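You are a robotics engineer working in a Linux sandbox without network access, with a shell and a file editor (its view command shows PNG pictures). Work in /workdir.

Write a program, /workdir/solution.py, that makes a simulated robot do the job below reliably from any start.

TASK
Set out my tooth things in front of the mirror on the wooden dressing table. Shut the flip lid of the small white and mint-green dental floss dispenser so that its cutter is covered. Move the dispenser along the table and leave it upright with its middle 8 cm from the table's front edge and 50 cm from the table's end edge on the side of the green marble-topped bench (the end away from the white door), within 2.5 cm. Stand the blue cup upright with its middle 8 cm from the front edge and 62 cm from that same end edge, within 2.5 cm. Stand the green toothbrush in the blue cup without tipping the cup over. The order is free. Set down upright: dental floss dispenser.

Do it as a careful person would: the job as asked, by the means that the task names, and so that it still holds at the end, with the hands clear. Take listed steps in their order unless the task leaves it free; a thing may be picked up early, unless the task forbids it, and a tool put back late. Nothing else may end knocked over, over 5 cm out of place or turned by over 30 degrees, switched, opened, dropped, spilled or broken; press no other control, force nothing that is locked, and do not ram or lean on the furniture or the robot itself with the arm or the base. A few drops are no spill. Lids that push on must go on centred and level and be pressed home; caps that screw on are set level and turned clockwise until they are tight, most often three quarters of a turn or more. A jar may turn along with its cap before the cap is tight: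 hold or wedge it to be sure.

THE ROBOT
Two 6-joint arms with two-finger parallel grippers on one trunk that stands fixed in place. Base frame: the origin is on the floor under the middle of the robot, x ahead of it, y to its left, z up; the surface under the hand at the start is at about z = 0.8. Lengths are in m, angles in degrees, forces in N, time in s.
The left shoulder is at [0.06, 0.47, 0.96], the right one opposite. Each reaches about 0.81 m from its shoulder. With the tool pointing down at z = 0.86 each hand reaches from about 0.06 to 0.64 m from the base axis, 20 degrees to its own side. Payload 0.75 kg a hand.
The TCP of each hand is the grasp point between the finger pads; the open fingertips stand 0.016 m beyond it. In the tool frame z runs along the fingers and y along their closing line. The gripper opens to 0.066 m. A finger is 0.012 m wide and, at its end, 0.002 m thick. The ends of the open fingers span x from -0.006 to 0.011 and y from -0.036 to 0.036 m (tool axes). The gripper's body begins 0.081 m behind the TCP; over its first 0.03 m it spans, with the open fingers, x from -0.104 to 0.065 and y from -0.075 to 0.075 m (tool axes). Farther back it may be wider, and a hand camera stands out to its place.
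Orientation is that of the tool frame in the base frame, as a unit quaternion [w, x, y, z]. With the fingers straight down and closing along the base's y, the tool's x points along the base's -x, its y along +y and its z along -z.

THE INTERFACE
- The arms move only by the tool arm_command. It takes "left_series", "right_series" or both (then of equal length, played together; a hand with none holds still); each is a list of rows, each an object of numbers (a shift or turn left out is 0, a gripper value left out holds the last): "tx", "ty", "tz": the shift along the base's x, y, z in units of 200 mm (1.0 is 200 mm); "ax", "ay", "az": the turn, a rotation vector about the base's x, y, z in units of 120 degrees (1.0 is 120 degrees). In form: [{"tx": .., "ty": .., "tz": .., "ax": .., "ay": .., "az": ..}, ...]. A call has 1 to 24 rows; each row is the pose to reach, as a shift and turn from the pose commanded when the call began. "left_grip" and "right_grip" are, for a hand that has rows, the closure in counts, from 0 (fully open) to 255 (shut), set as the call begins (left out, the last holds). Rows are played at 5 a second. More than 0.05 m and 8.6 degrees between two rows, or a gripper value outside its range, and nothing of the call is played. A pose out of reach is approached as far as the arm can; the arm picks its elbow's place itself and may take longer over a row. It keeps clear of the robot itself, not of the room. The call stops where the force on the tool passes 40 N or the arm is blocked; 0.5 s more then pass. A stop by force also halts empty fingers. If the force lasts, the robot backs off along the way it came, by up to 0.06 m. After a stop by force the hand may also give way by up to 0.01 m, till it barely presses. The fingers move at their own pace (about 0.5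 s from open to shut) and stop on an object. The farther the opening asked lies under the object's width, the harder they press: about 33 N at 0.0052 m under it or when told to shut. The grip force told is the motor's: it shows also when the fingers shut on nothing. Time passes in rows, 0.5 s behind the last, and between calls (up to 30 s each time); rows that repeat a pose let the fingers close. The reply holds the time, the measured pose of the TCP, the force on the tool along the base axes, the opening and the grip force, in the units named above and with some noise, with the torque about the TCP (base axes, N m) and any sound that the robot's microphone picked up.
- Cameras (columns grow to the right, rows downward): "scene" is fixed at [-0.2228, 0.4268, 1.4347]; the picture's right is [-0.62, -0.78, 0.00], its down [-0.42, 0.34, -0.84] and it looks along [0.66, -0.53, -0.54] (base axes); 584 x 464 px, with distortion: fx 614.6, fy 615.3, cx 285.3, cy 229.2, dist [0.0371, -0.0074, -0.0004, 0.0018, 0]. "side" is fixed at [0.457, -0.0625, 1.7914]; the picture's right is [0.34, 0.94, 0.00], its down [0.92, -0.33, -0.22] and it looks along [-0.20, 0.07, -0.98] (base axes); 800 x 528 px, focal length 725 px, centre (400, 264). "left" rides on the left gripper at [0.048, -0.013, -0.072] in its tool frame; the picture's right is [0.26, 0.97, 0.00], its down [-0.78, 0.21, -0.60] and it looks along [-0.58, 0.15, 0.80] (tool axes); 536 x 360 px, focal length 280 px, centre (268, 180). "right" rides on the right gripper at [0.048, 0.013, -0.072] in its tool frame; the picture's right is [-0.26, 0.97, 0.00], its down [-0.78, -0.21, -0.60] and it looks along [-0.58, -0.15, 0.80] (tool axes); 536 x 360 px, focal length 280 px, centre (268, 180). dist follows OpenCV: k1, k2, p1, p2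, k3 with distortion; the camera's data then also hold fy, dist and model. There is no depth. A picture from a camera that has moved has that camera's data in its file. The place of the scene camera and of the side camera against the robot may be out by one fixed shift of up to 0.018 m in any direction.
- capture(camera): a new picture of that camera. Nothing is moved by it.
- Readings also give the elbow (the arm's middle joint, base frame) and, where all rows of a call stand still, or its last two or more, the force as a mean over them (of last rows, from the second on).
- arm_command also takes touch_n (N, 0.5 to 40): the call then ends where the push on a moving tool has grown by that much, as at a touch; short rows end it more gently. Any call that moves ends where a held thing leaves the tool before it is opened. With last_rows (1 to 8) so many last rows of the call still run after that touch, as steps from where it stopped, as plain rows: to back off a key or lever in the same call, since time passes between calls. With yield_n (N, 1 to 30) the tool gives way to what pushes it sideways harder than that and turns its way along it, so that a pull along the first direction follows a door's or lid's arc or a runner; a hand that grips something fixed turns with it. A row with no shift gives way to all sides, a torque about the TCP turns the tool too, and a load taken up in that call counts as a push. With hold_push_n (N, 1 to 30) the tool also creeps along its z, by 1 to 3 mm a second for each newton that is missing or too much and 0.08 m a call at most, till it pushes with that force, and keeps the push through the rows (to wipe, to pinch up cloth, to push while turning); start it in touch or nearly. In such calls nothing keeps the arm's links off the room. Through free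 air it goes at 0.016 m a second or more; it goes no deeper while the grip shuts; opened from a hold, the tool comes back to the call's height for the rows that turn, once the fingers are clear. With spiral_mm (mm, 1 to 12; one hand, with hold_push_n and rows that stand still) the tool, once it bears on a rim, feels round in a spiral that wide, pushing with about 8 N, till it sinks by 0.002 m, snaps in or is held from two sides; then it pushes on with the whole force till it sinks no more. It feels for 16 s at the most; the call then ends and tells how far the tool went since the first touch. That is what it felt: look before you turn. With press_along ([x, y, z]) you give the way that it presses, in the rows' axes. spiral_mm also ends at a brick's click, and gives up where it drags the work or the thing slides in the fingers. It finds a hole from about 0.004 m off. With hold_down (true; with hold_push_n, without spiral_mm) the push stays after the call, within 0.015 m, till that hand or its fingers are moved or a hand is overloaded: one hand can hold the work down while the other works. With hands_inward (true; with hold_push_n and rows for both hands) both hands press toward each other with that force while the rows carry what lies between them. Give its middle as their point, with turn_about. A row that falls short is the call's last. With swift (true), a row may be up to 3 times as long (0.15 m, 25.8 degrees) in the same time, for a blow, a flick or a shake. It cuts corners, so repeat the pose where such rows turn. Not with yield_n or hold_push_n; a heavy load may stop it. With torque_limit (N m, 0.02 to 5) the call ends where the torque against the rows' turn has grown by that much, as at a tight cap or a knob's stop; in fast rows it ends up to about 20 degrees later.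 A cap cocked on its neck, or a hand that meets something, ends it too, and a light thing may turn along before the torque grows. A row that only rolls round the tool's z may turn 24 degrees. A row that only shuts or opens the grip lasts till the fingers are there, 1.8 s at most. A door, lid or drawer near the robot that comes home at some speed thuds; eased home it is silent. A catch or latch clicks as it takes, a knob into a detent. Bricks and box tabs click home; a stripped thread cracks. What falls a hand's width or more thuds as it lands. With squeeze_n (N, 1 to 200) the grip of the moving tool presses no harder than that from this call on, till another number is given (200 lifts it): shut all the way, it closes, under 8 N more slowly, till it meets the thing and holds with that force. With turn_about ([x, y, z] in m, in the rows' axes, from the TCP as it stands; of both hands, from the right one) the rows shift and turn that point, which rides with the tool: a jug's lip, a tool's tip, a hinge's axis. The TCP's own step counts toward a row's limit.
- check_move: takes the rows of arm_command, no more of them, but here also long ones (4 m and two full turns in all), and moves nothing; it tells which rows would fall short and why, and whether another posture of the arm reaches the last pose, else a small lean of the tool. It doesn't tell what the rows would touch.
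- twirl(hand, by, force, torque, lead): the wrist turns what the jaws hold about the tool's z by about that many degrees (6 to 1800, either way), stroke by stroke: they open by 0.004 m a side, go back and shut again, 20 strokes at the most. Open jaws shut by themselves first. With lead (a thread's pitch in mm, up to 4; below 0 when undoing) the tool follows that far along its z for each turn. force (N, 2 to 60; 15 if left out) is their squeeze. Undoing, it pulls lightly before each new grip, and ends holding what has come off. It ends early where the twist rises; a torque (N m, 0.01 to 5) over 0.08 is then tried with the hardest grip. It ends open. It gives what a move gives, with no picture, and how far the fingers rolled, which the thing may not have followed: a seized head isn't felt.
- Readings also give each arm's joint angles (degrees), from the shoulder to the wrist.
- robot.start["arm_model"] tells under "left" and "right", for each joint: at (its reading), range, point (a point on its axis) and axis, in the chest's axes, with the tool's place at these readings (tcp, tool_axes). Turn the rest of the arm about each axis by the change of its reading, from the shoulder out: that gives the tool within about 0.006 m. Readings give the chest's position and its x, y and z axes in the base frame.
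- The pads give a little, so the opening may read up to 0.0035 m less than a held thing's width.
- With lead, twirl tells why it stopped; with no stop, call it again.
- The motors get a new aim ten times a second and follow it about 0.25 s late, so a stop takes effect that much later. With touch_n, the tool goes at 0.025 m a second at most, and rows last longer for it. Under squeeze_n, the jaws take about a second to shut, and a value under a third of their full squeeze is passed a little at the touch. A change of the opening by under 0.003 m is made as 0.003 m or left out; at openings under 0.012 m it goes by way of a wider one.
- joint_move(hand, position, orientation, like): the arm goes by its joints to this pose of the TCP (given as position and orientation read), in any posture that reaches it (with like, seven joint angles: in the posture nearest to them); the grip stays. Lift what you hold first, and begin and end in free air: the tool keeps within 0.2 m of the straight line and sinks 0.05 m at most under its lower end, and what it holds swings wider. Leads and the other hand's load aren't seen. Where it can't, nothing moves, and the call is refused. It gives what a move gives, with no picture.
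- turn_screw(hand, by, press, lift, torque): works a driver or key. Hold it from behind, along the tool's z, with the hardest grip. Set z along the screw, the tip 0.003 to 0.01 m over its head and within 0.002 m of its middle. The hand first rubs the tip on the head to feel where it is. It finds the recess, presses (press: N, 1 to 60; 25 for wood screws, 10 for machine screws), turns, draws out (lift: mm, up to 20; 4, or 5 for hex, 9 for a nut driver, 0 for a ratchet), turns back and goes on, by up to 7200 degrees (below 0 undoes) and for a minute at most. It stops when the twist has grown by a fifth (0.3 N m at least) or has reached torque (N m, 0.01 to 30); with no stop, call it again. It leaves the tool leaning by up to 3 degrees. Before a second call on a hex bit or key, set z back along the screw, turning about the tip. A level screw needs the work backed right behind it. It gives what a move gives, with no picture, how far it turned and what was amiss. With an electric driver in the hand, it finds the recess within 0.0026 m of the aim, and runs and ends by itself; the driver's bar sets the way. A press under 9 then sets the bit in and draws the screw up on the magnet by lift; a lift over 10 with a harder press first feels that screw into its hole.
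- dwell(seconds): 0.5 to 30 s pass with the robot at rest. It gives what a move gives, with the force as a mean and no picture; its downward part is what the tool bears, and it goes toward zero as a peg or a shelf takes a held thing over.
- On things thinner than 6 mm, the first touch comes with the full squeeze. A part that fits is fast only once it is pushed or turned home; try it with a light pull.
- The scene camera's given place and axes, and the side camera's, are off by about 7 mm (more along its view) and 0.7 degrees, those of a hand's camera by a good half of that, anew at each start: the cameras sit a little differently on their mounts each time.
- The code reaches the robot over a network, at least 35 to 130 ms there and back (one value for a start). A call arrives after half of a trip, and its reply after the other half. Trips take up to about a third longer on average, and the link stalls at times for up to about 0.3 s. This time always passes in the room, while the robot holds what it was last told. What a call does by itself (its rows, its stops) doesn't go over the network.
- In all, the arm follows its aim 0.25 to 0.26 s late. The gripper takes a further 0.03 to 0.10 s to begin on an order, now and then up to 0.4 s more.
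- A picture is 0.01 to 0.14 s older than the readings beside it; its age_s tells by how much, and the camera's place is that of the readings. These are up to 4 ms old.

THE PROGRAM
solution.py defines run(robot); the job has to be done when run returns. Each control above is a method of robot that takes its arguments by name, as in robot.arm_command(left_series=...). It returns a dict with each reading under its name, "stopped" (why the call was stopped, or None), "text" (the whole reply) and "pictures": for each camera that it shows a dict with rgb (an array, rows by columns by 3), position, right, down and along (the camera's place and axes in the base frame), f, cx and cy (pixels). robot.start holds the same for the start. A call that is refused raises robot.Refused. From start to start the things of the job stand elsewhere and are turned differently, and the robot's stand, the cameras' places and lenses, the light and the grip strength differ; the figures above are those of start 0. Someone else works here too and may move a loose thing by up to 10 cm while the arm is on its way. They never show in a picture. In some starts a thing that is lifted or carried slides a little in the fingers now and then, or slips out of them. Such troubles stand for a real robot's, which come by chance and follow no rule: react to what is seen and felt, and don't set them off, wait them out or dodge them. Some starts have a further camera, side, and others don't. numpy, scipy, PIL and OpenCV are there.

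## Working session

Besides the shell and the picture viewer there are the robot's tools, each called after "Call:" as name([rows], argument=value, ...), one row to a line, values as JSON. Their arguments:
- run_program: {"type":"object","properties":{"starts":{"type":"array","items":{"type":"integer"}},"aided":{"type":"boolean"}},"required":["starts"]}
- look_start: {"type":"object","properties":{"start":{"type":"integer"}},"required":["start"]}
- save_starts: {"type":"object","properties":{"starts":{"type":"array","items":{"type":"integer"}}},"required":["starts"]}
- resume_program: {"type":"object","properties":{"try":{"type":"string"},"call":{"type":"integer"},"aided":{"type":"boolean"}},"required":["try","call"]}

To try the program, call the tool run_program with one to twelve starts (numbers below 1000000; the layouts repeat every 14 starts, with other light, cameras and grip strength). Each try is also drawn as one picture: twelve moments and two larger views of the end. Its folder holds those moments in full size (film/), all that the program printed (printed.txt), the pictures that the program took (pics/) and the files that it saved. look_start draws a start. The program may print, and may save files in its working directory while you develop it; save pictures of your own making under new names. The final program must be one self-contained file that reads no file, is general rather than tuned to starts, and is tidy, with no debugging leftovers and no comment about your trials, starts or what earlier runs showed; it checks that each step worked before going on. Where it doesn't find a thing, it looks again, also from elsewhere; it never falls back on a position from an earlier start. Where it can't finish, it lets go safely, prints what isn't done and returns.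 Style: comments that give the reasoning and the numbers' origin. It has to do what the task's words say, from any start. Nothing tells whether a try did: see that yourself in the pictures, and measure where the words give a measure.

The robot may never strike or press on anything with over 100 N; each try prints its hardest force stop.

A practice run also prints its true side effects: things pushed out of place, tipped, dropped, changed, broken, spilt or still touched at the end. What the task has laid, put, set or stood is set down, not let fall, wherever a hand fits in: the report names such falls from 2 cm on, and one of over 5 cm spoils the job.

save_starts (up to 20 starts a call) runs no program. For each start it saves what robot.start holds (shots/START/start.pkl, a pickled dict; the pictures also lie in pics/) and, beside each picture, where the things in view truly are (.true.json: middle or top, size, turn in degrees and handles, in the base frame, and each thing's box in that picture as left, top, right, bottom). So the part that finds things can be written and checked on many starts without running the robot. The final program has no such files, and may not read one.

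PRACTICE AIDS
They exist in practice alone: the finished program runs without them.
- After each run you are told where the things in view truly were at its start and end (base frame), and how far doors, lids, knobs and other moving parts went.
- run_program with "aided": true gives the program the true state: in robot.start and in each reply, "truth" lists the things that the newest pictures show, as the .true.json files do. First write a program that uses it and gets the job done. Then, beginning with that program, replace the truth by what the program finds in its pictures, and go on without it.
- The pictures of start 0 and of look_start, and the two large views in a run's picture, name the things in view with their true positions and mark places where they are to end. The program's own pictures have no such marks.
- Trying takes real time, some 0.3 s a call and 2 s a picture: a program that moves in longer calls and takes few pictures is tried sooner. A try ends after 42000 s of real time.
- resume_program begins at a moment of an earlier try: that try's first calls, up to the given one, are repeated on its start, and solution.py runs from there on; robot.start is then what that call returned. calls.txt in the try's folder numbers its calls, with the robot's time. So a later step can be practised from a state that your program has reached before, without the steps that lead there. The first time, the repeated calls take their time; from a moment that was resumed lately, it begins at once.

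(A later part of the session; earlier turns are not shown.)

View /workdir/view/a.png

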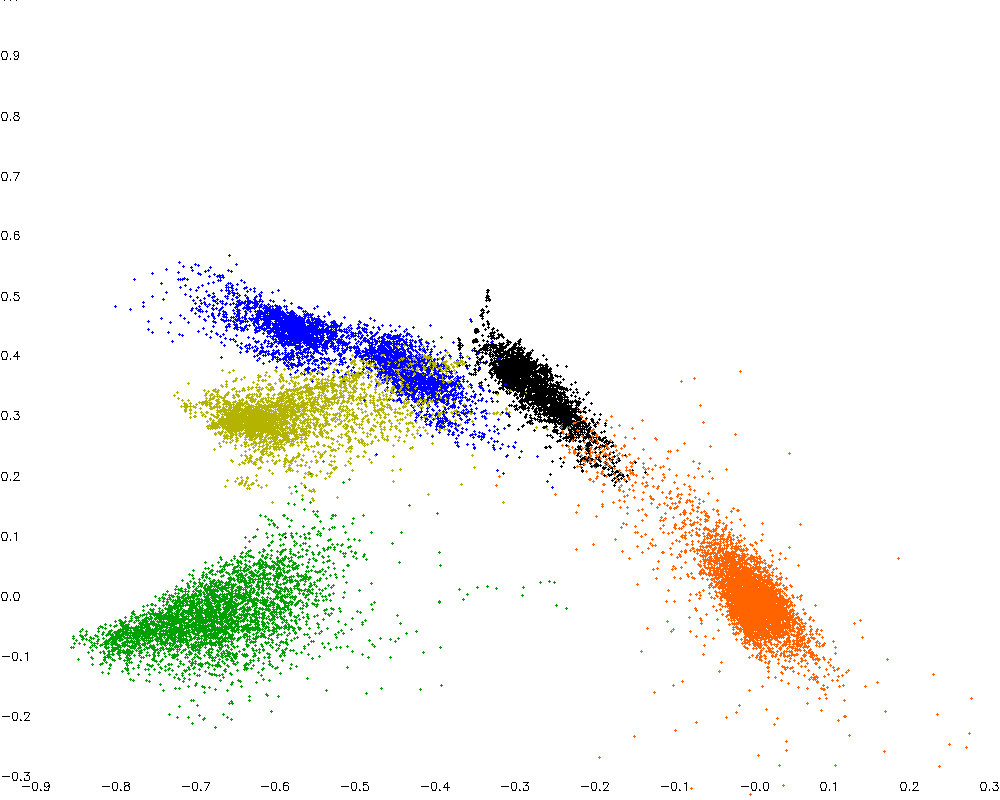

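```bash
mkdir -p /workdir/src && cd /workdir/src && cat > a_head.py <<'E'
"""Set out the tooth things on the dressing table."""
import cv2
import numpy as np
from numpy import radians as rad
from scipy.ndimage import grey_dilation
from scipy.spatial import cKDTree
from scipy.spatial.transform import Rotation

TABLE = 0.8            # height of the table top, from the robot's description
OPEN = 0.066           # widest opening of the jaws


class Trouble(Exception):
    """A step did not go as planned; the job looks again and decides anew."""


# ---------------------------------------------------------------- geometry
# Poses are 4 x 4 matrices and angles radians. Most helpers take whole stacks.

def turn(axis, angle):
    angle = np.asarray(angle, float)
    i, j = {'x': (1, 2), 'y': (2, 0), 'z': (0, 1)}[axis]
    pose = np.tile(np.eye(4), angle.shape + (1, 1))
    pose[..., i, i] = pose[..., j, j] = np.cos(angle)
    pose[..., j, i] = np.sin(angle)
    pose[..., i, j] = -np.sin(angle)
    return pose


def shift(x=0.0, y=0.0, z=0.0):
    by = np.stack(np.broadcast_arrays(x, y, z), -1)
    pose = np.tile(np.eye(4), by.shape[:-1] + (1, 1))
    pose[..., :3, 3] = by
    return pose


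def nudge(six):
    """The pose given by a shift and a rotation vector."""
    pose = shift(*six[:3])
    pose[:3, :3] = cv2.Rodrigues(np.array(six[3:6], float))[0]
    return pose


def moved(pose, points):
    return np.asarray(points) @ np.swapaxes(pose[..., :3, :3], -1, -2) + pose[..., None, :3, 3]


def between(a, b):
    """Shift and rotation vector, in the base's axes, that lead from pose a to pose b."""
    return b[:3, 3] - a[:3, 3], Rotation.from_matrix(b[:3, :3] @ a[:3, :3].T).as_rotvec()


def straight(a, b, count):
    """Evenly spaced poses on the straight way from a (left out) to b."""
    by, about = between(a, b)
    share = np.arange(1, count + 1)[:, None] / count
    poses = shift(*(a[:3, 3] + share * by).T)
    poses[:, :3, :3] = Rotation.from_rotvec(share * about).as_matrix() @ a[:3, :3]
    return poses


def leaning(heading, tilt, roll=0.0):
    """A tool whose fingers lean from straight down towards the heading."""
    return turn('z', heading) @ turn('y', np.pi - np.asarray(tilt)) @ turn('z', roll)


def grid(*axes):
    return [a.ravel() for a in np.meshgrid(*axes, indexing='ij')]


def ramp(value, low, high):
    return np.clip((value - low) / (high - low), 0, 1)


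inv, norm = np.linalg.inv, np.linalg.norm


E
cat > b_shapes.py <<'E'
# ---------------------------------------------------------------- the things
# Each thing is a few convex parts, with sizes measured in close pictures.

def rounded_box(size, radius):
    u, v = grid(*[np.linspace(0, np.pi / 2, 4)] * 2)
    corner = np.unique(np.c_[np.cos(u) * np.cos(v), np.sin(u) * np.cos(v), np.sin(v)].round(6), axis=0)
    signs = np.stack(grid(*[(-1, 1)] * 3), -1)
    return ((np.array(size) / 2 + radius * (corner - 1)) * signs[:, None]).reshape(-1, 3)


def rings(profile, count):
    a = np.arange(count) * 2 * np.pi / count
    return np.vstack([np.c_[r * np.cos(a), r * np.sin(a), np.full(count, z)] for z, r in profile])


# The cup, about the middle of its foot.
CUP_HEIGHT, CUP_FOOT, CUP_RIM = 0.085, 0.0285, 0.035
CUP = rings([(0, CUP_FOOT), (CUP_HEIGHT, CUP_RIM)], 32)

# The dispenser, about the middle of its body: x along the hinge, which is at the back (+y).
BODY_SIZE = np.array([0.040, 0.016, 0.036])
BODY = rounded_box(BODY_SIZE, 0.006)
HINGE = shift(0, 0.008, 0.018)
LID = rounded_box((0.040, 0.017, 0.012), 0.0048) + (0, -0.008, 0.006)

# The toothbrush, about the middle of its axis: x towards the head, z along the bristles.
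BRUSH_HALF, BRUSH_AXIS = 0.093, 0.0054
HANDLE = moved(turn('y', np.pi / 2), rings([(-0.093, 0.0034), (-0.049, 0.0058), (0, 0.0045), (0.0345, 0.0029)], 12))
NECK = moved(turn('y', np.pi / 2), rings([(0.0345, 0.0029), (0.065, 0.0029)], 12))
HEAD = rounded_box((0.028, 0.011, 0.014), 0.002) + (0.079, 0, 0.0036)


def parts(name, bend=0.0):
    """(points, colour) of each part; bend is the lid's opening or the brush's roll."""
    if name == 'cup':
        return [(CUP, 'blue')]
    if name == 'dispenser':
        return [(BODY, 'white'), (moved(HINGE @ turn('x', -bend), LID), 'mint')]
    return [(HANDLE, 'green'), (NECK, 'green'), (moved(turn('x', bend), HEAD), 'any')]


def resting(name, place, rest='upright'):
    """The pose of a thing on the table at place = (x, y, yaw, bend)."""
    height = {'cup': 0.0, 'dispenser': BODY_SIZE[2] / 2, 'brush': BRUSH_AXIS}[name]
    return shift(place[0], place[1], TABLE + height) @ turn('z', place[2])


def clouds(name, pose, bend):
    return [moved(pose, points) for points, _ in parts(name, bend)]


E
cat > c_arm.py <<'E'
# ---------------------------------------------------------------- the arms

# The hand camera sees the fingers' edges and must not take them for a thing's.
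# Their shape is that of the description, with the taper measured in pictures.
FINGER_EDGES = np.array([(0.0157, 0.0144, -0.0182), (0.0082, 0.0004, 0.0168),
                         (-0.0018, 0.0, 0.0158), (-0.0138, 0.0032, -0.0192)])
FINGER = np.array([(0.0085, 0, 0.017), (-0.002, 0, 0.016), (0.0085, 0.002, 0.016), (0.0235, 0.029, -0.053),
                   (0.0235, 0.006, -0.053), (-0.026, 0.006, -0.053), (-0.026, 0.029, -0.053)])
KNUCKLE = np.array([(x, y, z) for x, z in ((0.022, -0.04), (0.029, -0.047), (0.031, -0.056), (0, -0.056))
                    for y in (0.005, 0.029)])


def both_fingers(points, gap):
    return [(points + (0, gap / 2, 0)) * (1, side, 1) for side in (-1, 1)]


class Arm:
    """Kinematics and motion of one arm.

    The joints read a few degrees wrong, by offsets that stay the same through a
    job. The survey estimates them; poses and angles here are the true ones.
    """

    # Friction holds each joint back from its aim by at least this much, as
    # measured by moving it to and fro. It is added ahead, in the joint's direction.
    SLACK = rad([0.12, 0.95, 0.65, 0.05, 0.15, 0.1])
    # Within the joints' ranges, and well off the stretched elbow and the straight wrist.
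    LOW, HIGH = rad([-150, -25, 20, -110, 14, -165]), rad([150, 76, 150, 110, 118, 165])

    def __init__(self, link, name):
        self.link, self.name = link, name
        start = link.reading
        model = start['arm_model'][name]
        joints = np.array([model['point'][1], model['point'][3], model['point'][5], model['tcp']])
        self.shoulder = start['chest position'] + joints[0]
        self.lengths = norm(np.diff(joints, axis=0), axis=1)
        self.side = np.sign(self.shoulder[1])
        self.offsets, self.slack = np.zeros(6), np.zeros(6)

    def forward(self, q):
        q = np.moveaxis(q, -1, 0)
        upper, fore, hand = self.lengths
        return (shift(*self.shoulder) @ turn('z', q[0]) @ turn('y', q[1]) @ shift(z=upper) @ turn('y', q[2])
                @ shift(z=fore) @ turn('z', q[3]) @ turn('y', q[4]) @ turn('z', q[5]) @ shift(z=hand))

    def inverse(self, pose):
        """Joint angles with the elbow up; a pose out of reach gets a straight elbow."""
        upper, fore, hand = self.lengths
        x, y, z = np.moveaxis(pose[..., :3, 3] - hand * pose[..., :3, 2] - self.shoulder, -1, 0)
        elbow = np.arccos(np.clip((x * x + y * y + z * z - upper ** 2 - fore ** 2) / (2 * upper * fore), -1, 1))
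        waist = np.arctan2(y, x)
        lift = np.arctan2(np.hypot(x, y), z) - np.arctan2(fore * np.sin(elbow), upper + fore * np.cos(elbow))
        w = turn('y', -lift - elbow) @ turn('z', -waist) @ pose
        return np.stack([waist, lift, elbow, np.arctan2(w[..., 1, 2], w[..., 0, 2]),
                         np.arccos(np.clip(w[..., 2, 2], -1, 1)), np.arctan2(w[..., 2, 1], -w[..., 2, 0])], -1)

    def leeway(self, q):
        """The least angle by which a joint stays within its bounds."""
        return np.minimum(q - self.LOW, self.HIGH - q).min(-1)

    def read(self, what):
        return np.array(self.link.reading[f'{self.name}_{what}'])

    def read_pose(self):
        pose = shift(*self.read('position'))
        pose[:3, :3] = Rotation.from_quat(np.roll(self.read('orientation'), -1)).as_matrix()
        return pose

    @property
    def q(self):
        return self.inverse(self.read_pose()) + self.offsets

    @property
    def pose(self):
        return self.forward(self.q)

    @property
    def gap(self):
        return float(self.read('finger_gap'))

    def command(self, rows, **options):
        return self.link.call('arm_command', **{self.name + '_series': rows}, **options)

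    def play(self, path, pace=0.035, **options):
        """Follow a list of joint angles. Returns why the arm was stopped, or None."""
        last, slack = self.q, self.slack
        aims = [last + slack]
        for q in path:
            ahead = np.where(abs(q - last) > rad(0.04), np.sign(q - last) * self.SLACK, slack)
            for aim in [last + ahead] * int(abs(ahead - slack).max() > rad(0.5)) + [q + ahead]:
                by, about = between(self.forward(aims[-1]), self.forward(aim))
                count = int(max(norm(by) / pace, norm(about) / rad(7))) + 1    # a row allows 8.6 degrees
                aims += list(np.linspace(aims[-1], aim, count + 1)[1:])
            last, slack = q, ahead
        poses = self.forward(np.array(aims) - self.offsets)
        for first in range(0, len(poses) - 1, 24):
            steps = [between(poses[first], pose) for pose in poses[first + 1:first + 25]]
            rows = [dict(zip(('tx', 'ty', 'tz', 'ax', 'ay', 'az'), np.r_[by / 0.2, about / rad(120)].tolist()))
                    for by, about in steps]
            stopped = self.command(rows, **options)['stopped']
            if stopped:
                self.slack = slack
                return stopped
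        self.slack = np.clip(aims[-1] - self.q, -self.SLACK, self.SLACK)
        return None

    def line(self, pose, within=0.001, tries=4, **options):
        """Go straight to a pose, and again while friction leaves the tool short of it."""
        for _ in range(tries):
            by, about = between(self.pose, pose)
            count = int(max(norm(by) / 0.02, norm(about) / rad(6))) + 1
            stopped = self.play(self.inverse(straight(self.pose, pose, count)), **options)
            by, about = between(self.pose, pose)
            if stopped or (norm(by) < within and norm(about) < within * 15):
                break
        return stopped

    def jaws(self, gap, squeeze=200):
        self.command([{}], squeeze_n=squeeze, **{self.name + '_grip': round(255 * (1 - gap / OPEN))})
        return self.gap


class Link:
    """The robot, with its newest readings."""

    def __init__(self, robot):
        self.robot, self.reading = robot, dict(robot.start)

    def call(self, control, **arguments):
        reply = getattr(self.robot, control)(**arguments)
        self.reading.update(reply)
        return reply


E
cat > d_view.py <<'E'
# ---------------------------------------------------------------- pictures

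def sample(image, pixels):
    pixels = np.atleast_2d(pixels).astype(np.float32)
    flat = pixels.reshape(-1, pixels.shape[-2], 2)
    values = cv2.remap(image, flat[..., 0], flat[..., 1], cv2.INTER_LINEAR, borderMode=cv2.BORDER_CONSTANT)
    return values.reshape(pixels.shape[:-1] + image.shape[2:])


def camera_pose(picture):
    pose = shift(*picture['position'])
    axes = np.array([picture['right'], picture['down'], picture['along']]).T
    pose[:3, :3] = Rotation.from_matrix(axes).as_matrix()
    return pose


class View:
    """A picture, with how well each pixel fits each colour of the job."""

    def __init__(self, picture):
        self.rgb, self.focal = picture['rgb'], picture['f']
        self.middle = np.array([picture['cx'], picture['cy']]) - 0.5
        if 'dist' in picture:
            lens = np.array([[self.focal, 0, self.middle[0]], [0, self.focal, self.middle[1]], [0, 0, 1]])
            real = lens.copy()
            real[1, 1] = picture.get('fy', self.focal)
            self.rgb = cv2.undistort(self.rgb, real, np.array(picture['dist'], float), None, lens)
        self.pose = camera_pose(picture)
        self.seen = np.ones(self.rgb.shape[:2], np.float32)
        self.smooth = cv2.GaussianBlur(self.rgb.astype(np.float32), (0, 0), 0.8)

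        # Colour ratios are taken against the wood's own, which cancels the light
        # and the camera's cast. "Pale" runs from wood (0) to white (1), "tint"
        # from there towards green; the bounds come from the things' clusters.
        hue, saturation, value = cv2.split(cv2.cvtColor(self.smooth / 255, cv2.COLOR_RGB2HSV))
        wood = (hue > 15) & (hue < 50) & (saturation > 0.25) & (value > 0.3)
        r, g, b = cv2.split(np.log(self.smooth + 6))
        ratios = np.dstack([r - g, b - g, g])
        usual = np.median(ratios[wood], axis=0) if wood.mean() > 0.02 else np.float32([0.29, -0.41, 4.8])
        red, blue, self.light = cv2.split(ratios - usual)
        pale, tint = (0.79 * blue - 0.61 * red) / 0.46, -0.79 * red - 0.61 * blue
        self.colour = {
            'any': np.clip(np.maximum(pale, abs(tint) / 0.4), 0, 1),
            'white': ramp(pale, 0.3, 0.55) * ramp(abs(tint), 0.13, 0.06) * ramp(self.light, -0.6, -0.2),
            'blue': ramp(pale, 0.6, 0.9) * ramp(tint, 0.02, 0.07) * ramp(tint, 0.38, 0.28),
            'mint': ramp(pale, 0.6, 0.9) * ramp(tint, 0.04, 0.14) * ramp(tint, 0.55, 0.45) * ramp(self.light, -0.3, 0.1),
            'green': ramp(tint, 0.2, 0.4) * ramp(pale, 1.5, 1.2)}

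    def project(self, points):
        local = (points - self.pose[:3, 3]) @ self.pose[:3, :3]
        return self.focal * local[..., :2] / np.maximum(local[..., 2:], 0.004) + self.middle

    def on_level(self, pixel, height):
        ray = self.pose[:3, :3] @ np.r_[(pixel - self.middle) / self.focal, 1]
        return self.pose[:3, 3] + ray * (height - self.pose[2, 3]) / min(ray[2], -1e-3)

    def hide(self, shapes, margin):
        """Mark what these convex shapes cover as unseen."""
        mask = np.zeros(self.seen.shape, np.uint8)
        for points in shapes:
            fill(mask, self.project(points), 1)
        self.seen[cv2.dilate(mask, np.ones((2 * margin + 1,) * 2, np.uint8)) > 0] = 0

    def steps(self, inside, pixels, normals, reach):
        """How far along each normal the map "inside" falls off, and whether it does."""
        t = np.arange(-reach - 3, reach + 3.1, 0.5)
        lines = pixels[:, None] + normals[:, None] * t[:, None]
        fall = cv2.filter2D(sample(inside, lines), -1, np.r_[np.ones(6), 0, -np.ones(6)][None] / 6)
        free = cv2.blur(sample(self.seen, lines), (13, 1)) > 0.99
        row, best = np.arange(len(pixels)), (free * fall * (1 - 0.3 * abs(t) / reach))[:, 6:-6].argmax(1) + 6
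        found = (fall[row, best] > 0.3) & (best > 6) & (best < len(t) - 7) & free[row, best - 1] & free[row, best + 1]
        # The colour maps saturate, so the exact place is taken from the picture's own gradient.
        weight = (np.gradient(sample(self.smooth, lines), axis=1) ** 2).sum(2)
        weight = weight * np.exp(-((t - t[best, None]) / 2) ** 2) + 1e-9
        return (weight * t).sum(1) / weight.sum(1), found

    def outline(self, shapes):
        """Points on the outer outline of convex shapes, as blends of their
        corners (two indices and a share), with the outward normals."""
        hulls, found, first = [], [], 0
        for points in shapes:
            u = self.project(points)
            hull = cv2.convexHull(u.astype(np.float32), returnPoints=False)[:, 0]
            edges = u[np.roll(hull, -1)] - u[hull]
            lengths = norm(edges, axis=1) + 1e-9
            normals = edges[:, ::-1] * (1, -1) / lengths[:, None]
            ends, count = np.cumsum(lengths), int(np.clip(lengths.sum() / 3, 16, 110))
            along = (np.arange(count) + 0.5) * ends[-1] / count
            k = np.searchsorted(ends, along)
            share = (1 - (ends[k] - along) / lengths[k])[:, None]
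            found.append([first + hull[k], first + np.roll(hull, -1)[k], share, normals[k], u[hull[k]] + share * edges[k]])
            hulls.append((normals, (normals * u[hull]).sum(1)))
            first += len(points)
        for i, entry in enumerate(found):
            outside = np.ones(len(entry[0]), bool)
            for normals, limits in hulls[:i] + hulls[i + 1:]:
                outside &= ((entry[4] + 2 * entry[3]) @ normals.T - limits).max(1) > 0
            found[i] = [column[outside] for column in entry]
        return [np.concatenate(column) for column in zip(*found)]

    def match(self, shapes, colours, reach):
        """Slide a drawing of the shapes over the picture. Returns the best
        score (1: right colours inside and wood all round) and its shift in pixels."""
        pixels = [self.project(points) for points in shapes]
        low = np.floor(np.vstack(pixels).min(0)).astype(int) - 6
        size = np.ceil(np.vstack(pixels).max(0)).astype(int) + 7 - low
        if size.max() > 700:
            return -1.0, np.zeros(2)
        labels = np.zeros(size[::-1], np.uint8)
        for i in np.argsort([-norm(points.mean(0) - self.pose[:3, 3]) for points in shapes]):
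            fill(labels, pixels[i] - low, int(i) + 1)
        near, far = (cv2.dilate(labels, np.ones((n, n), np.uint8)) > 0 for n in (3, 11))

        def mean_under(mask, colour):
            move = np.float32([[1, 0, reach - low[0]], [0, 1, reach - low[1]]])
            window = cv2.warpAffine((2 * self.colour[colour] - 1) * self.seen, move, tuple((size + 2 * reach).tolist()))
            return cv2.matchTemplate(window, np.float32(mask / max(mask.sum(), 1)), cv2.TM_CCORR)

        weights = np.sqrt([(labels == i + 1).sum() for i in range(len(shapes))])
        score = sum(w * mean_under(labels == i + 1, colours[i]) for i, w in enumerate(weights / weights.sum()))
        _, best, _, at = cv2.minMaxLoc((score - mean_under(far & ~near, 'any')) / 2)
        return best, np.array(at) - reach


def fill(image, pixels, value):
    hull = cv2.convexHull(np.round(np.clip(pixels, -9e3, 9e3) * 8).astype(np.int32))
    cv2.fillConvexPoly(image, hull, value, shift=3)


def refine(misses, x, mean, covariance, active, scale, noise):
    """One robust least-squares step under a Gaussian prior; misses(x) is in pixels."""
    miss = misses(x)
    slopes = np.zeros((len(miss), len(x)))
    for i in active:
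        slopes[:, i] = (misses(x + 1e-6 * (np.arange(len(x)) == i)) - miss) * 1e6
    prior, step = inv(covariance), np.zeros(len(x))
    for _ in range(6):
        weight = 1 / (1 + ((miss + slopes @ step) / scale) ** 2) / noise ** 2
        information = prior + slopes.T @ (slopes * weight[:, None])
        step = -np.linalg.solve(information, slopes.T @ (weight * miss) + prior @ (x - mean))
    return x + step, inv(information), miss + slopes @ step


def fit_outline(view, model, x, mean, covariance, active, reaches=(9, 6, 4, 3, 3)):
    """Fit the outline of model(x), a list of convex shapes, to the picture.
    Returns x, its covariance, and the shares of the outline in view and matched."""
    for reach in reaches:
        a, b, share, normals, pixels = view.outline(model(x))
        offsets, found = view.steps(view.colour['any'], pixels, normals, reach)
        targets = (pixels * normals).sum(1) + offsets

        def misses(x):
            u = view.project(np.vstack(model(x)))
            return (((u[a] * (1 - share) + u[b] * share) * normals).sum(1) - targets)[found]

        # Neighbouring points err together, so each counts as if it were 3 px off.
        x, spread, miss = refine(misses, x, mean, covariance, active, max(reach / 4, 0.7), 3.0)
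    in_view = (sample(view.seen, pixels + 4 * normals) * sample(view.seen, pixels - 4 * normals) > 0.99).sum()
    return x, spread, in_view / len(pixels), (abs(miss) < 1.5).sum() / max(in_view, 1)


def true_mount(picture, mount, gap):
    """Where a hand camera really sits in the tool frame, told by the fingers' edges in its picture."""
    view = View(picture)
    dark = np.clip(1.6 - 1.3 * np.exp(view.light), 0, 1)
    share = np.linspace(0.1, 0.9, 16)[:, None, None]
    corners = both_fingers(FINGER_EDGES, gap)
    points = np.vstack([(c[:-1] * (1 - share) + c[1:] * share).reshape(-1, 3) for c in corners])
    along = np.vstack([np.tile(-side * np.diff(c, axis=0), (16, 1)) for side, c in zip((-1, 1), corners)])

    def project(x, points):
        view.pose = mount @ nudge(x)
        return view.project(points)

    x, covariance = np.zeros(6), np.diag([0.004] * 3 + [rad(0.4)] * 3) ** 2    # the stated mounting errors
    for reach in (30, 16, 8, 4, 3):
        pixels = project(x, points)
        normals = (project(x, points + 0.01 * along) - pixels)[:, ::-1] * (1, -1)
        normals /= norm(normals, axis=1)[:, None]
        offsets, found = view.steps(dark, pixels, normals, reach)
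        x, _, miss = refine(lambda x: (((project(x, points) - pixels) * normals).sum(1) - offsets)[found],
                            x, np.zeros(6), covariance, range(6), max(reach / 5, 0.5), 1.0)
    return mount @ nudge(x), (abs(miss) < 1).sum() / len(points)


E
cat > e_world.py <<'E'
# ---------------------------------------------------------------- what is known

class World:
    """A Kalman filter over the arms' joint offsets and the things' places.

    Seeing the same things from several postures tells the offsets. Each sighting
    is first fitted as a new thing, and merged with the known one only if the two
    agree, so that a thing that was moved is simply found at its new place.
    """

    SLOT = {'left': np.arange(0, 6), 'right': np.arange(6, 12), 'shake': np.arange(12, 18),
            'sighting': np.arange(18, 22), 'cup': np.arange(22, 26), 'dispenser': np.arange(26, 30),
            'brush': np.arange(30, 34)}
    OFFSETS = rad([1.2, 1.2, 1.2, 2.5, 2.5, 1.5])       # give the 2 to 6 degrees stated for the tool
    SHAKE = [0.001] * 3 + [rad(0.25)] * 3               # what the offsets leave unexplained in a picture
    UNKNOWN = [0.1, 0.1, 1.0, 0.5]
    KEY_COLOUR = {'cup': ('blue', 0.05, 0.02), 'dispenser': ('mint', 0.04, 0.006), 'brush': ('green', 0.005, 0.008)}

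    def __init__(self, link, arms):
        self.link, self.arms = link, arms
        self.x, self.covariance = np.zeros(34), np.eye(34)
        self.rest, self.views, self.mounts = {}, [], {}
        for arm in arms:
            self.reset(arm.name, 0, self.OFFSETS)
            picture = link.reading['pictures'][arm.name]
            told = inv(arm.read_pose()) @ camera_pose(picture)
            self.mounts[arm] = told, true_mount(picture, told, arm.gap)[0]

    def reset(self, slot, mean, spread):
        i = self.SLOT[slot]
        self.x[i] = mean
        self.covariance[i] = self.covariance[:, i] = 0
        self.covariance[i, i] = np.square(spread)

    def place(self, name):
        return self.x[self.SLOT[name]].copy()

    def pose(self, name):
        return resting(name, self.place(name), self.rest[name])

    def camera(self, view, x, shake=True):
        tool = view.arm.forward(view.joints + x[self.SLOT[view.arm.name]])
        return tool @ nudge(x[self.SLOT['shake']] * shake) @ self.mounts[view.arm][1]

    def take(self, arm, picture=None):
        picture = picture or self.link.call('capture', camera=arm.name)['pictures'][arm.name]
        view = View(picture)
        told, mount = self.mounts[arm]
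        view.arm, view.joints = arm, arm.inverse(view.pose @ inv(told))
        view.pose = mount
        view.hide(both_fingers(FINGER, arm.gap) + both_fingers(KNUCKLE, arm.gap), 2)
        self.reset('shake', 0, self.SHAKE)
        view.pose = self.camera(view, self.x)
        return view

    def guesses(self, view, name):
        """Places at which the thing would explain a patch of its colour, best first."""
        colour, height, least = self.KEY_COLOUR[name]
        patches = np.uint8(view.colour[colour] * view.seen > 0.6)
        _, _, stats, middles = cv2.connectedComponentsWithStats(cv2.morphologyEx(patches, cv2.MORPH_OPEN, np.ones((2, 2))))
        yaws = {'cup': [0.0], 'dispenser': rad(np.arange(0, 360, 20)), 'brush': rad(np.arange(0, 360, 5))}[name]
        bends = rad([110, 55, 0]) if name == 'dispenser' else [0.0]
        found = []
        for i in 1 + np.argsort(-stats[1:, cv2.CC_STAT_AREA])[:4]:
            spot = view.on_level(middles[i], TABLE + height)
            scale = view.focal / norm(spot - view.pose[:3, 3])
            if stats[i, cv2.CC_STAT_AREA] < (least * scale) ** 2 or not (0.2 < spot[0] < 0.62 and abs(spot[1]) < 0.42):
                continue
            for yaw, bend in zip(*grid(yaws, bends)):
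                place = np.r_[spot[:2], yaw, bend]
                score, place = self.slide(view, name, place, spot[2], int(scale * (0.06 if name == 'brush' else 0.03)))
                found.append((score, place))
        found.sort(key=lambda entry: -entry[0])
        return [self.slide(view, name, place, TABLE + height, 8) for _, place in found[:4]]

    def slide(self, view, name, place, level, reach):
        shapes = clouds(name, resting(name, place), place[3])
        score, by = view.match(shapes, [colour for _, colour in parts(name)], reach)
        spot = view.on_level(view.project(np.r_[place[:2], level]) + by, level)
        return score, np.r_[spot[:2], place[2:]]

    def sight(self, view, name):
        """Look for a thing in a picture and take in what it shows. Returns whether it was seen."""
        new, slot = self.SLOT['sighting'], self.SLOT[name]
        active = np.r_[self.SLOT[view.arm.name], self.SLOT['shake'], new]
        view.pose = self.camera(view, self.x)

        def model(x):
            back = view.pose @ inv(self.camera(view, x))
            return clouds(name, back @ resting(name, x[new]), x[new][3])

        def attempt(place):
            self.reset('sighting', place, self.UNKNOWN)
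            x, covariance, in_view, matched = fit_outline(view, model, self.x, self.x, self.covariance, active)
            score = view.match(model(x), [colour for _, colour in parts(name)], 0)[0]
            good = in_view > 0.45 and matched > 0.6 and score > 0.55 * in_view
            return good, score + matched, x, covariance, (in_view, matched, score)

        fits = [attempt(self.place(name))] if name in self.rest else []
        if not (fits and fits[0][0] and fits[0][4][1] > 0.85):
            fits += [attempt(place) for score, place in self.guesses(view, name) if score > 0.25]
        good, _, x, covariance, info = max(fits, key=lambda fit: fit[:2], default=[False] * 5)
        self.info = info
        if not good:
            return False
        compare = np.zeros((4, len(x)))
        compare[range(4), new], compare[range(4), slot] = 1, -1
        change = compare @ x
        change[2] = (change[2] + np.pi) % (2 * np.pi) - np.pi
        doubt = compare @ covariance @ compare.T + np.diag([0.0003, 0.0003, rad(0.3), rad(1)]) ** 2
        self.chi = change @ inv(doubt) @ change
        if name in self.rest and self.chi < 25:
            gain = covariance @ compare.T @ inv(doubt)
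            x, covariance = x - gain @ change, covariance - gain @ compare @ covariance
        else:
            order = np.arange(len(x))
            order[slot], order[new] = new, slot
            x, covariance = x[order], covariance[np.ix_(order, order)]
        self.x, self.covariance, self.rest[name] = x, (covariance + covariance.T) / 2, 'upright'
        for arm in self.arms:
            arm.offsets = x[self.SLOT[arm.name]]
        return True


E
cd .. && cat > tools/t7.py <<'E'
import sys,pickle,time,glob
exec(''.join(open(f).read() for f in sorted(glob.glob('src/[a-e]_*.py'))))
np.set_printoptions(precision=2,suppress=True,linewidth=220,floatmode='fixed',sign=' ')
NAMES={'cup':'rinse cup','dispenser':'dental floss box','brush':'toothbrush'}
class R: pass
for run in sys.argv[1:]:
    L=pickle.load(open(f'runs/{run}/log.pkl','rb'));r=R();r.start=L[0][2];T={t['name']:t for t in r.start['truth']}
    link=Link(r);arms={h:Arm(link,h) for h in('left','right')};W=World(link,list(arms.values()));k=0
    for n,kw,o in L[1:]:
        link.reading.update(o)
        if n=='capture' and kw['camera'] in arms:
            k+=1
            if k%3 and k>6: continue
            t=time.time();a=arms[kw['camera']];v=W.take(a,o['pictures'][a.name]);s=a.name[0]
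            for name in NAMES:
                W.chi=0;ok=W.sight(v,name);t_=T[NAMES[name]];p=W.place(name)
                s+=f' | {name[0]} {int(ok)} {np.array(W.info) if W.info else ""} chi {W.chi:.0f}'
                if ok: s+=f' e {(p[0]-t_["centre"][0])*1000:.0f} {(p[1]-t_["centre"][1])*1000:.0f}'+(f' {(np.degrees(p[2])-t_["yaw"]+180)%360-180:.0f} {np.degrees(p[3]):.0f}' if name!='cup' else '')
            print(s,'%.1fs'%(time.time()-t))
    print(np.degrees(W.x[:12]),np.degrees(np.sqrt(np.diag(W.covariance))[:12]))
E
python3 tools/t7.py 005_start0; python3 tools/t4.py | grep 'start0.* joint '
```

```text
r | c 1 [ 0.79  0.92  0.68] chi 0 e 7 -8 | d 0  chi 0 | b 1 [ 1.00  0.93  0.77] chi 3 e 6 -17 1 0 1.0s
r | c 1 [ 1.00  1.00  0.83] chi 0 e 9 -4 | d 1 [ 0.51  1.00  0.50] chi 5 e 9 -4 -1 108 | b 0 [ 0.01  0.00  0.01] chi 0 0.4s
r | c 1 [ 0.96  1.00  0.78] chi 1 e 11 -3 | d 1 [ 1.00  1.00  0.89] chi 0 e 12 -3 -1 109 | b 1 [ 0.67  0.97  0.58] chi 1 e 12 -2 -0 1 0.1s
r | c 1 [ 0.53  1.00  0.50] chi 1 e 12 -2 | d 1 [ 1.00  1.00  0.89] chi 0 e 13 -3 -0 109 | b 1 [ 1.00  0.91  0.76] chi 0 e 13 -1 -0 2 0.1s
r | c 0 [ 0.35  1.00  0.28] chi 0 | d 1 [ 1.00  1.00  0.89] chi 0 e 13 -3 -1 109 | b 1 [ 1.00  0.93  0.77] chi 0 e 13 -2 -0 2 0.1s
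r | c 1 [ 0.61  0.89  0.49] chi 0 e 13 -3 | d 1 [ 1.00  0.89  0.66] chi 0 e 13 -3 -1 109 | b 1 [ 1.00  0.97  0.82] chi 0 e 14 -2 -0 1 0.1s
r | c 1 [ 0.64  0.91  0.53] chi 0 e 13 -3 | d 1 [ 1.00  0.89  0.64] chi 0 e 13 -3 -1 109 | b 1 [ 1.00  0.97  0.83] chi 0 e 14 -2 -0 1 0.1s
r | c 1 [ 0.63  0.87  0.47] chi 0 e 13 -3 | d 0 [ 1.00  0.71  0.27] chi 0 | b 1 [ 1.00  0.97  0.82] chi 0 e 13 -2 -0 1 0.4s
r | c 1 [ 0.91  1.00  0.73] chi 1 e 12 -3 | d 1 [ 1.00  1.00  0.75] chi 0 e 13 -3 -1 109 | b 1 [ 0.93  0.96  0.77] chi 3 e 13 -3 -0 -1 0.1s
r | c 1 [ 0.88  0.99  0.70] chi 1 e 12 -3 | d 1 [ 1.00  1.00  0.77] chi 0 e 13 -3 -1 109 | b 1 [ 0.90  0.98  0.75] chi 2 e 13 -3 -0 -3 0.1s
r | c 1 [ 0.95  1.00  0.79] chi 0 e 13 -3 | d 1 [ 1.00  1.00  0.90] chi 0 e 13 -3 -1 109 | b 1 [ 0.61  0.95  0.59] chi 1 e 14 -4 -0 -3 0.1s
r | c 0 [ 0.36  1.02  0.26] chi 0 | d 1 [ 1.00  1.00  0.86] chi 0 e 13 -4 -1 110 | b 1 [ 1.00  0.96  0.83] chi 0 e 14 -4 -0 -3 0.1s
r | c 1 [ 0.51  0.62  0.35] chi 69 e 18 7 | d 1 [ 1.00  0.86  0.81] chi 79 e 20 11 -3 128 | b 1 [ 0.79  0.93  0.76] chi 70 e 24 27 -1 -3 0.5s
r | c 1 [ 0.46  0.88  0.35] chi 39 e 13 -4 | d 1 [ 1.00  0.85  0.58] chi 42 e 13 -3 -1 112 | b 1 [ 1.00  0.99  0.84] chi 42 e 14 -2 -0 -1 0.6s
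r | c 0 [ 0.00  0.00  0.00] chi 0 | d 0 [ 0.00  0.00  0.00] chi 0 | b 0 [ 0.00  0.00  0.00] chi 0 0.1s
r | c 0 [ 0.00  0.00  0.00] chi 0 | d 0 [ 0.00  0.00  0.00] chi 0 | b 0 [ 0.00  0.00  0.00] chi 0 0.1s
l | c 1 [ 0.48  1.00  0.41] chi 2 e 10 -0 | d 1 [ 1.00  1.00  0.91] chi 1 e 7 1 -0 112 | b 1 [ 0.57  1.00  0.48] chi 1 e 3 5 1 0 0.1s
l | c 1 [ 1.00  0.87  0.73] chi 0 e 4 4 | d 1 [ 0.84  1.00  0.76] chi 1 e 3 4 0 109 | b 0 [ 0.00  0.00 -1.00] chi 0 0.9s
l | c 1 [ 0.77  0.93  0.55] chi 0 e 4 4 | d 1 [ 1.00  1.00  0.85] chi 0 e 3 4 0 109 | b 0 [ 0.17  1.00  0.17] chi 0 1.5s
l | c 1 [ 0.80  0.98  0.71] chi 1 e 5 4 | d 1 [ 1.00  1.00  0.89] chi 0 e 4 4 0 109 | b 0 [ 0.17  1.00  0.15] chi 0 0.8s
l | c 1 [ 0.87  0.99  0.70] chi 0 e 5 4 | d 1 [ 1.00  0.98  0.88] chi 1 e 4 4 0 109 | b 1 [ 1.00  0.95  0.87] chi 3 e 2 4 1 -3 0.1s
l | c 1 [ 0.83  1.00  0.67] chi 0 e 5 4 | d 1 [ 1.00  1.00  0.89] chi 0 e 4 4 0 109 | b 1 [ 0.91  0.96  0.81] chi 0 e 2 4 1 -4 0.1s
l | c 1 [ 1.00  1.00  0.85] chi 0 e 5 4 | d 1 [ 0.95  1.00  0.89] chi 0 e 4 4 0 109 | b 0 [ 0.00  0.00  0.01] chi 0 0.3s
l | c 1 [ 1.00  0.95  0.80] chi 1 e 5 4 | d 1 [ 0.71  1.00  0.68] chi 1 e 4 4 0 109 | b 0 [ 0.00  0.00 -1.00] chi 0 0.1s
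l | c 1 [ 0.81  0.87  0.66] chi 0 e 5 4 | d 1 [ 1.00  1.00  0.91] chi 0 e 4 4 0 109 | b 0 [ 0.42  1.01  0.36] chi 0 1.3s
l | c 1 [ 0.95  0.84  0.64] chi 0 e 5 4 | d 1 [ 1.00  0.98  0.87] chi 0 e 4 4 0 109 | b 0 [ 0.32  1.03  0.30] chi 0 1.1s
[ 0.69  0.32 -0.15  0.06  0.74  1.04  1.00  0.65 -0.63 -1.23 -2.04 -0.49] [ 0.17  0.25  0.38  0.13  0.20  0.38  0.21  0.21  0.31  0.14  0.21  0.38]
005_start0 right 30 joint [ 1.17 -0.43  1.14 -1.30 -2.56  0.21] rms [ 0.44  0.45  0.24  1.69  2.60  3.29]
005_start0 left 25 joint [-0.09  0.68 -0.71 -0.08  1.08 -1.12] rms [ 0.34  0.24  0.30  0.64  1.12  0.83]
```

```bash
cd /workdir && python3 - <<'E'
import pickle
L=pickle.load(open('runs/005_start0/log.pkl','rb'));k=0
for n,kw,o in L[1:]:
    if 'left_position' in o:last=o
    if n=='capture' and kw['camera'] in('left','right'):
        k+=1
        if 22<k<33: print(k,last['right_joint angles'],last['stopped'],last['right_ft_force'],o['pictures'][kw['camera']].get('age_s'),last['t'])
print(last['text'])
E
cat > dev/hook.py <<'E'
import pickle,time,os,sys
np.set_printoptions(precision=2,suppress=True,linewidth=220,floatmode='fixed',sign=' ')
NAMES={'cup':'rinse cup','dispenser':'dental floss box','brush':'toothbrush','lid':'dental floss box lid'}
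LOG=[];TRUTH={};OUT=open('dev.txt','w') if 'solution' in globals().get('__file__','solution') else sys.stdout
def say(*a): print(*a,file=OUT,flush=True)
_call=Link.call
def _logged(self,control,**kw):
    if not LOG: LOG.append(('start',{},self.robot.start));TRUTH.update({t['name']:t for t in self.robot.start.get('truth',[]) or []})
    o=_call(self,control,**kw);LOG.append((control,kw,o));TRUTH.update({t['name']:t for t in o.get('truth',[]) or []});return o
Link.call=_logged
def tr(n):
    t=TRUTH.get(NAMES[n],{});return {k:t[k] for k in('centre','yaw','tilt','now') if k in t}
def save(): pickle.dump(LOG,open('log.pkl','wb'))
E
cat > dev/e3.py <<'E'
def aim(W,arm,target,heading,tilt,roll,dist):
    P=leaning(rad(heading),rad(tilt),rad(roll));d=np.array([-.3,0,.954])
    P[:3,3]=target-P[:3,:3]@(W.mounts[arm][1][:3,3]+d*dist);return P
def jgo(arm,P):
    q=arm.inverse(P)
    if arm.leeway(q)<0: say('BAD',arm.name,np.degrees(q))
    return arm.play([q])
def look(W,arm,names=('cup','dispenser','brush')):
    v=W.take(arm);s=[n for n in names if W.sight(v,n)];say(arm.name,'saw',s,W.place('dispenser')*[1000,1000,57.3,57.3],tr('dispenser'),tr('lid').get('now'));return v
def survey(W,arms):
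    L,R=arms;park={a:shift(.25,.42*a.side,1.08)@leaning(0,0) for a in arms}
    jgo(R,park[R])
    for a in arms:
        for h,t,r,d in((55,5,0,.3),(20,30,40,.27),(95,25,-70,.27),(55,35,100,.28),(55,25,-20,.24)):
            P=aim(W,a,np.array([.38,-.03,.82]),-h*a.side,t,r*a.side,d)
            if a.leeway(a.inverse(P))<0: say('skip',h,t,r);continue
            jgo(a,P);say('err',between(a.pose,P)[0]*1000);look(W,a)
        jgo(a,park[a])
    say(np.degrees(W.x[:12]));return park
def run(robot):
    link=Link(robot);arms=L,R=Arm(link,'left'),Arm(link,'right');W=World(link,arms)
    try:
        park=survey(W,arms)
        a=R;B=W.pose('dispenser');H=B@HINGE
        # tool pointing down, closing along the hinge; tips behind the lid
        best=None
        for tilt in (0,15,-15,30,-30):
            for roll in(0,np.pi):
                G=H@leaning(np.pi/2,rad(tilt),roll);lee=a.leeway(a.inverse(G@shift(z=-.05)))
                if best is None or lee>best[0]: best=lee,tilt,roll
        say(best);_,tilt,roll=best
        def tip(y,z): return H@shift(0,y,z)@leaning(np.pi/2,rad(tilt),roll)@shift(-.003,0,-.016)
        jgo(a,tip(.03,.09));look(W,a);a.line(tip(.03,.05));look(W,a,['dispenser']);H=W.pose('dispenser')@HINGE
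        a.jaws(0.0)
        def to(y,z,**k):
            n=len(LOG);s=a.line(tip(y,z),**k);t=(inv(H)@a.pose@shift(.003,0,.016))[:3,3]
            link.call('capture',camera='side')
            say('to',y,z,'at',t*1000,'calls',len(LOG)-n-1,s,a.read('ft_force'),tr('lid').get('now'),tr('dispenser'),LOG[-2][2]['text'].split('\n')[-1][-80:] if 'sound' in LOG[-2][2]['text'] else '')
        to(.03,.03);to(.03,.008)
        for y,z in((.024,.008),(.02,.009),(.016,.011),(.012,.013),(.008,.015),(.004,.016),(0,.016),(-.004,.016),(-.008,.015),(-.011,.013),(-.011,.010),(-.011,.007)): to(y,z,tries=3)
        to(-.011,.05)
    finally: save()
E
cat src/[a-e]_*.py dev/hook.py dev/e3.py > solution.py
```

```text
23 [56.6, 23.1, 0.0, 79.2, -4.3, 66.0, 64.6] None [12.5, 18.1, 0.9] 0.014 63.8
24 [51.7, 43.2, 0.0, 31.9, 2.6, 106.7, -54.4] None [-19.6, -24.4, -11.8] 0.044 67.6
25 [51.7, 46.0, 0.0, 29.2, 2.7, 108.1, -54.5] None [17.8, 21.9, 7.9] 0.026 69.1
26 [51.9, 43.4, 0.0, 34.7, 2.7, 105.4, -54.4] None [3.6, 2.3, -3.6] 0.035 70.9
27 [51.9, 42.9, 0.0, 35.5, 2.7, 104.8, -54.4] None [20.1, 26.7, 8.0] 0.04 72.5
28 [75.7, 14.5, 0.0, 86.1, -29.8, 74.3, 46.0] None [5.2, 19.8, 2.7] 0.027 75.3
29 [48.6, 11.0, 0.0, 85.5, 9.8, 67.4, 61.2] None [-7.3, -7.4, -7.1] 0.015 77.8
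30 [44.4, 27.7, 0.0, 68.2, 14.9, 78.4, -49.6] None [-15.8, -15.2, -5.9] 0.045 81.3
31 [46.4, 39.2, 0.0, 51.1, 11.8, 89.4, -146.2] None [-19.0, -20.2, -7.0] 0.042 84.7
32 [15.9, -28.8, 0.0, 112.9, -0.4, 97.5, 14.7] None [10.3, 3.9, 5.3] 0.04 91.9
t: 183.2
left_position: [0.2507, 0.4162, 1.0866]
left_orientation: [-0.003, 0.003, 1.0, -0.006]
left_ft_force: [8.8, -2.7, 5.0]
left_wrist_torque: [-0.22, -0.38, 0.04]
left_finger_gap: 0.066
left_finger_force: 0.0
left_joint angles: [15.0, -30.1, 0.0, 113.1, 0.8, 97.2, 14.7]
left_elbow: [-0.0361, 0.4959, 1.2492]
right_position: [0.2504, -0.4184, 1.0837]
right_orientation: [-0.011, -0.007, 1.0, -0.006]
right_ft_force: [1.6, -0.1, 0.7]
right_wrist_torque: [0.05, 0.01, -0.03]
right_finger_gap: 0.0
right_finger_force: 25.8
right_joint angles: [15.5, -29.6, 0.0, 113.3, -0.4, 97.7, 14.7]
right_elbow: [-0.0332, -0.496, 1.25]
left joints allow a turn about the tool's z of: [190.0, -160.0]
chest position: [0.0001, 0.0001, 0.9601]
chest axes: [[1.0, 0.0, 0.0], [0.0, 1.0, 0.0], [0.0, 0.0, 1.0]]
```

Call:
run_program(starts=[0], aided=true)

```text
start 0: the program ran to its end; ended at 99 s after 90 calls; force stops 0; side effects: floss4 tipped; picture: runs/006_start0/film.png
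truly, at the start (base frame, m): dental floss box lid middle [0.367, 0.019, 0.842], turned to 110.0 degrees (shut 0.0, open 130.0); dental floss box middle [0.382, 0.012, 0.818], turned 66.0 degrees; dressing table top [0.362, -0.06, 0.8], turned -90.0 degrees; rinse cup middle [0.378, -0.079, 0.843], turned -162.0 degrees; toothbrush middle [0.43, 0.141, 0.808], turned 100.0 degrees; curling iron switch middle [0.396, -0.23, 0.841], slid to 0.0 (shut 0.0, open 0.022); mirror face middle [0.623, 0.1, 1.035], turned to 0.0 degrees (shut 0.0, open 40.0); hair wax jar lid middle [0.4, 0.382, 0.843], turned -91.0 degrees; curling iron middle [0.513, -0.23, 0.821], turned 0.0 degrees; hair wax jar middle [0.4, 0.382, 0.823], turned -91.0 degrees; nail polish bottle cap middle [0.574, -0.078, 0.855], turned -85.0 degrees; nail polish bottle cap middle [0.574, -0.042, 0.855], turned -82.0 degrees; lighted mirror dial middle [0.586, 0.1, 0.835], turned to 0.0 degrees (shut 0.0, open 120.0); curling iron clamp middle [0.546, -0.23, 0.844], turned to -0.0 degrees (shut 0.0, open 25.0); nail polish bottle middle [0.574, -0.078, 0.825], turned -85.0 degrees; nail polish bottle middle [0.574, -0.042, 0.825], turned -82.0 degrees
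truly, at the end (base frame, m): dental floss box lid middle [0.371, 0.012, 0.808], turned to 128.8 degrees (shut 0.0, open 130.0); dental floss box middle [0.395, 0.002, 0.815], turned 67.0 degrees; dressing table top [0.362, -0.06, 0.8], turned -90.0 degrees; rinse cup middle [0.378, -0.079, 0.843], turned -162.0 degrees; toothbrush middle [0.43, 0.141, 0.808], turned 100.0 degrees; nail polish bottle cap middle [0.574, -0.042, 0.855], turned -82.0 degrees; nail polish bottle middle [0.574, -0.042, 0.825], turned -82.0 degrees; nail polish bottle cap middle [0.574, -0.078, 0.855], turned -85.0 degrees; center dresser drawer middle [0.454, -0.06, 0.702], slid to 0.0 (shut 0.0, open 0.328); nail polish bottle middle [0.574, -0.078, 0.825], turned -85.0 degrees; lighted mirror dial middle [0.586, 0.1, 0.835], turned to 0.0 degrees (shut 0.0, open 120.0); nail polish bottle cap middle [0.61, -0.043, 0.855], turned -94.0 degrees; nail polish bottle middle [0.61, -0.043, 0.825], turned -94.0 degrees; curling iron switch middle [0.396, -0.23, 0.841], slid to 0.0 (shut 0.0, open 0.022); nail polish bottle cap middle [0.61, -0.078, 0.855], turned -81.0 degrees; nail polish bottle middle [0.61, -0.078, 0.825], turned -81.0 degrees
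truly, parts that move: dental floss box lid turns from 0 (shut) to 130 (open) degrees: 110 at the start, 110 to 130 on the way, 128.8 at the end; curling iron switch slides from 0 (shut) to 22 (open) mm: 0 at the start, 0 to 0 on the way, 0 at the end; mirror face turns from 0 (shut) to 40 (open) degrees: 0 at the start, 0 to 0 on the way, 0 at the end; lighted mirror dial turns from 0 (shut) to 120 (open) degrees: 0 at the start, 0 to 0 on the way, 0 at the end; curling iron clamp turns from 0 (shut) to 25 (open) degrees: -0 at the start, -0 to -0 on the way, -0 at the end; hair dryer switch slides from 0 (shut) to 24 (open) mm: -0 at the start, -0 to -0 on the way, -0 at the end; center dresser drawer slides from 0 (shut) to 328 (open) mm: 0 at the start, 0 to 0 on the way, 0 at the end; claw hair clip jaw turns from 0 (shut) to 38 (open) degrees: -0 at the start, -0 to -0 on the way, -0 at the end
```

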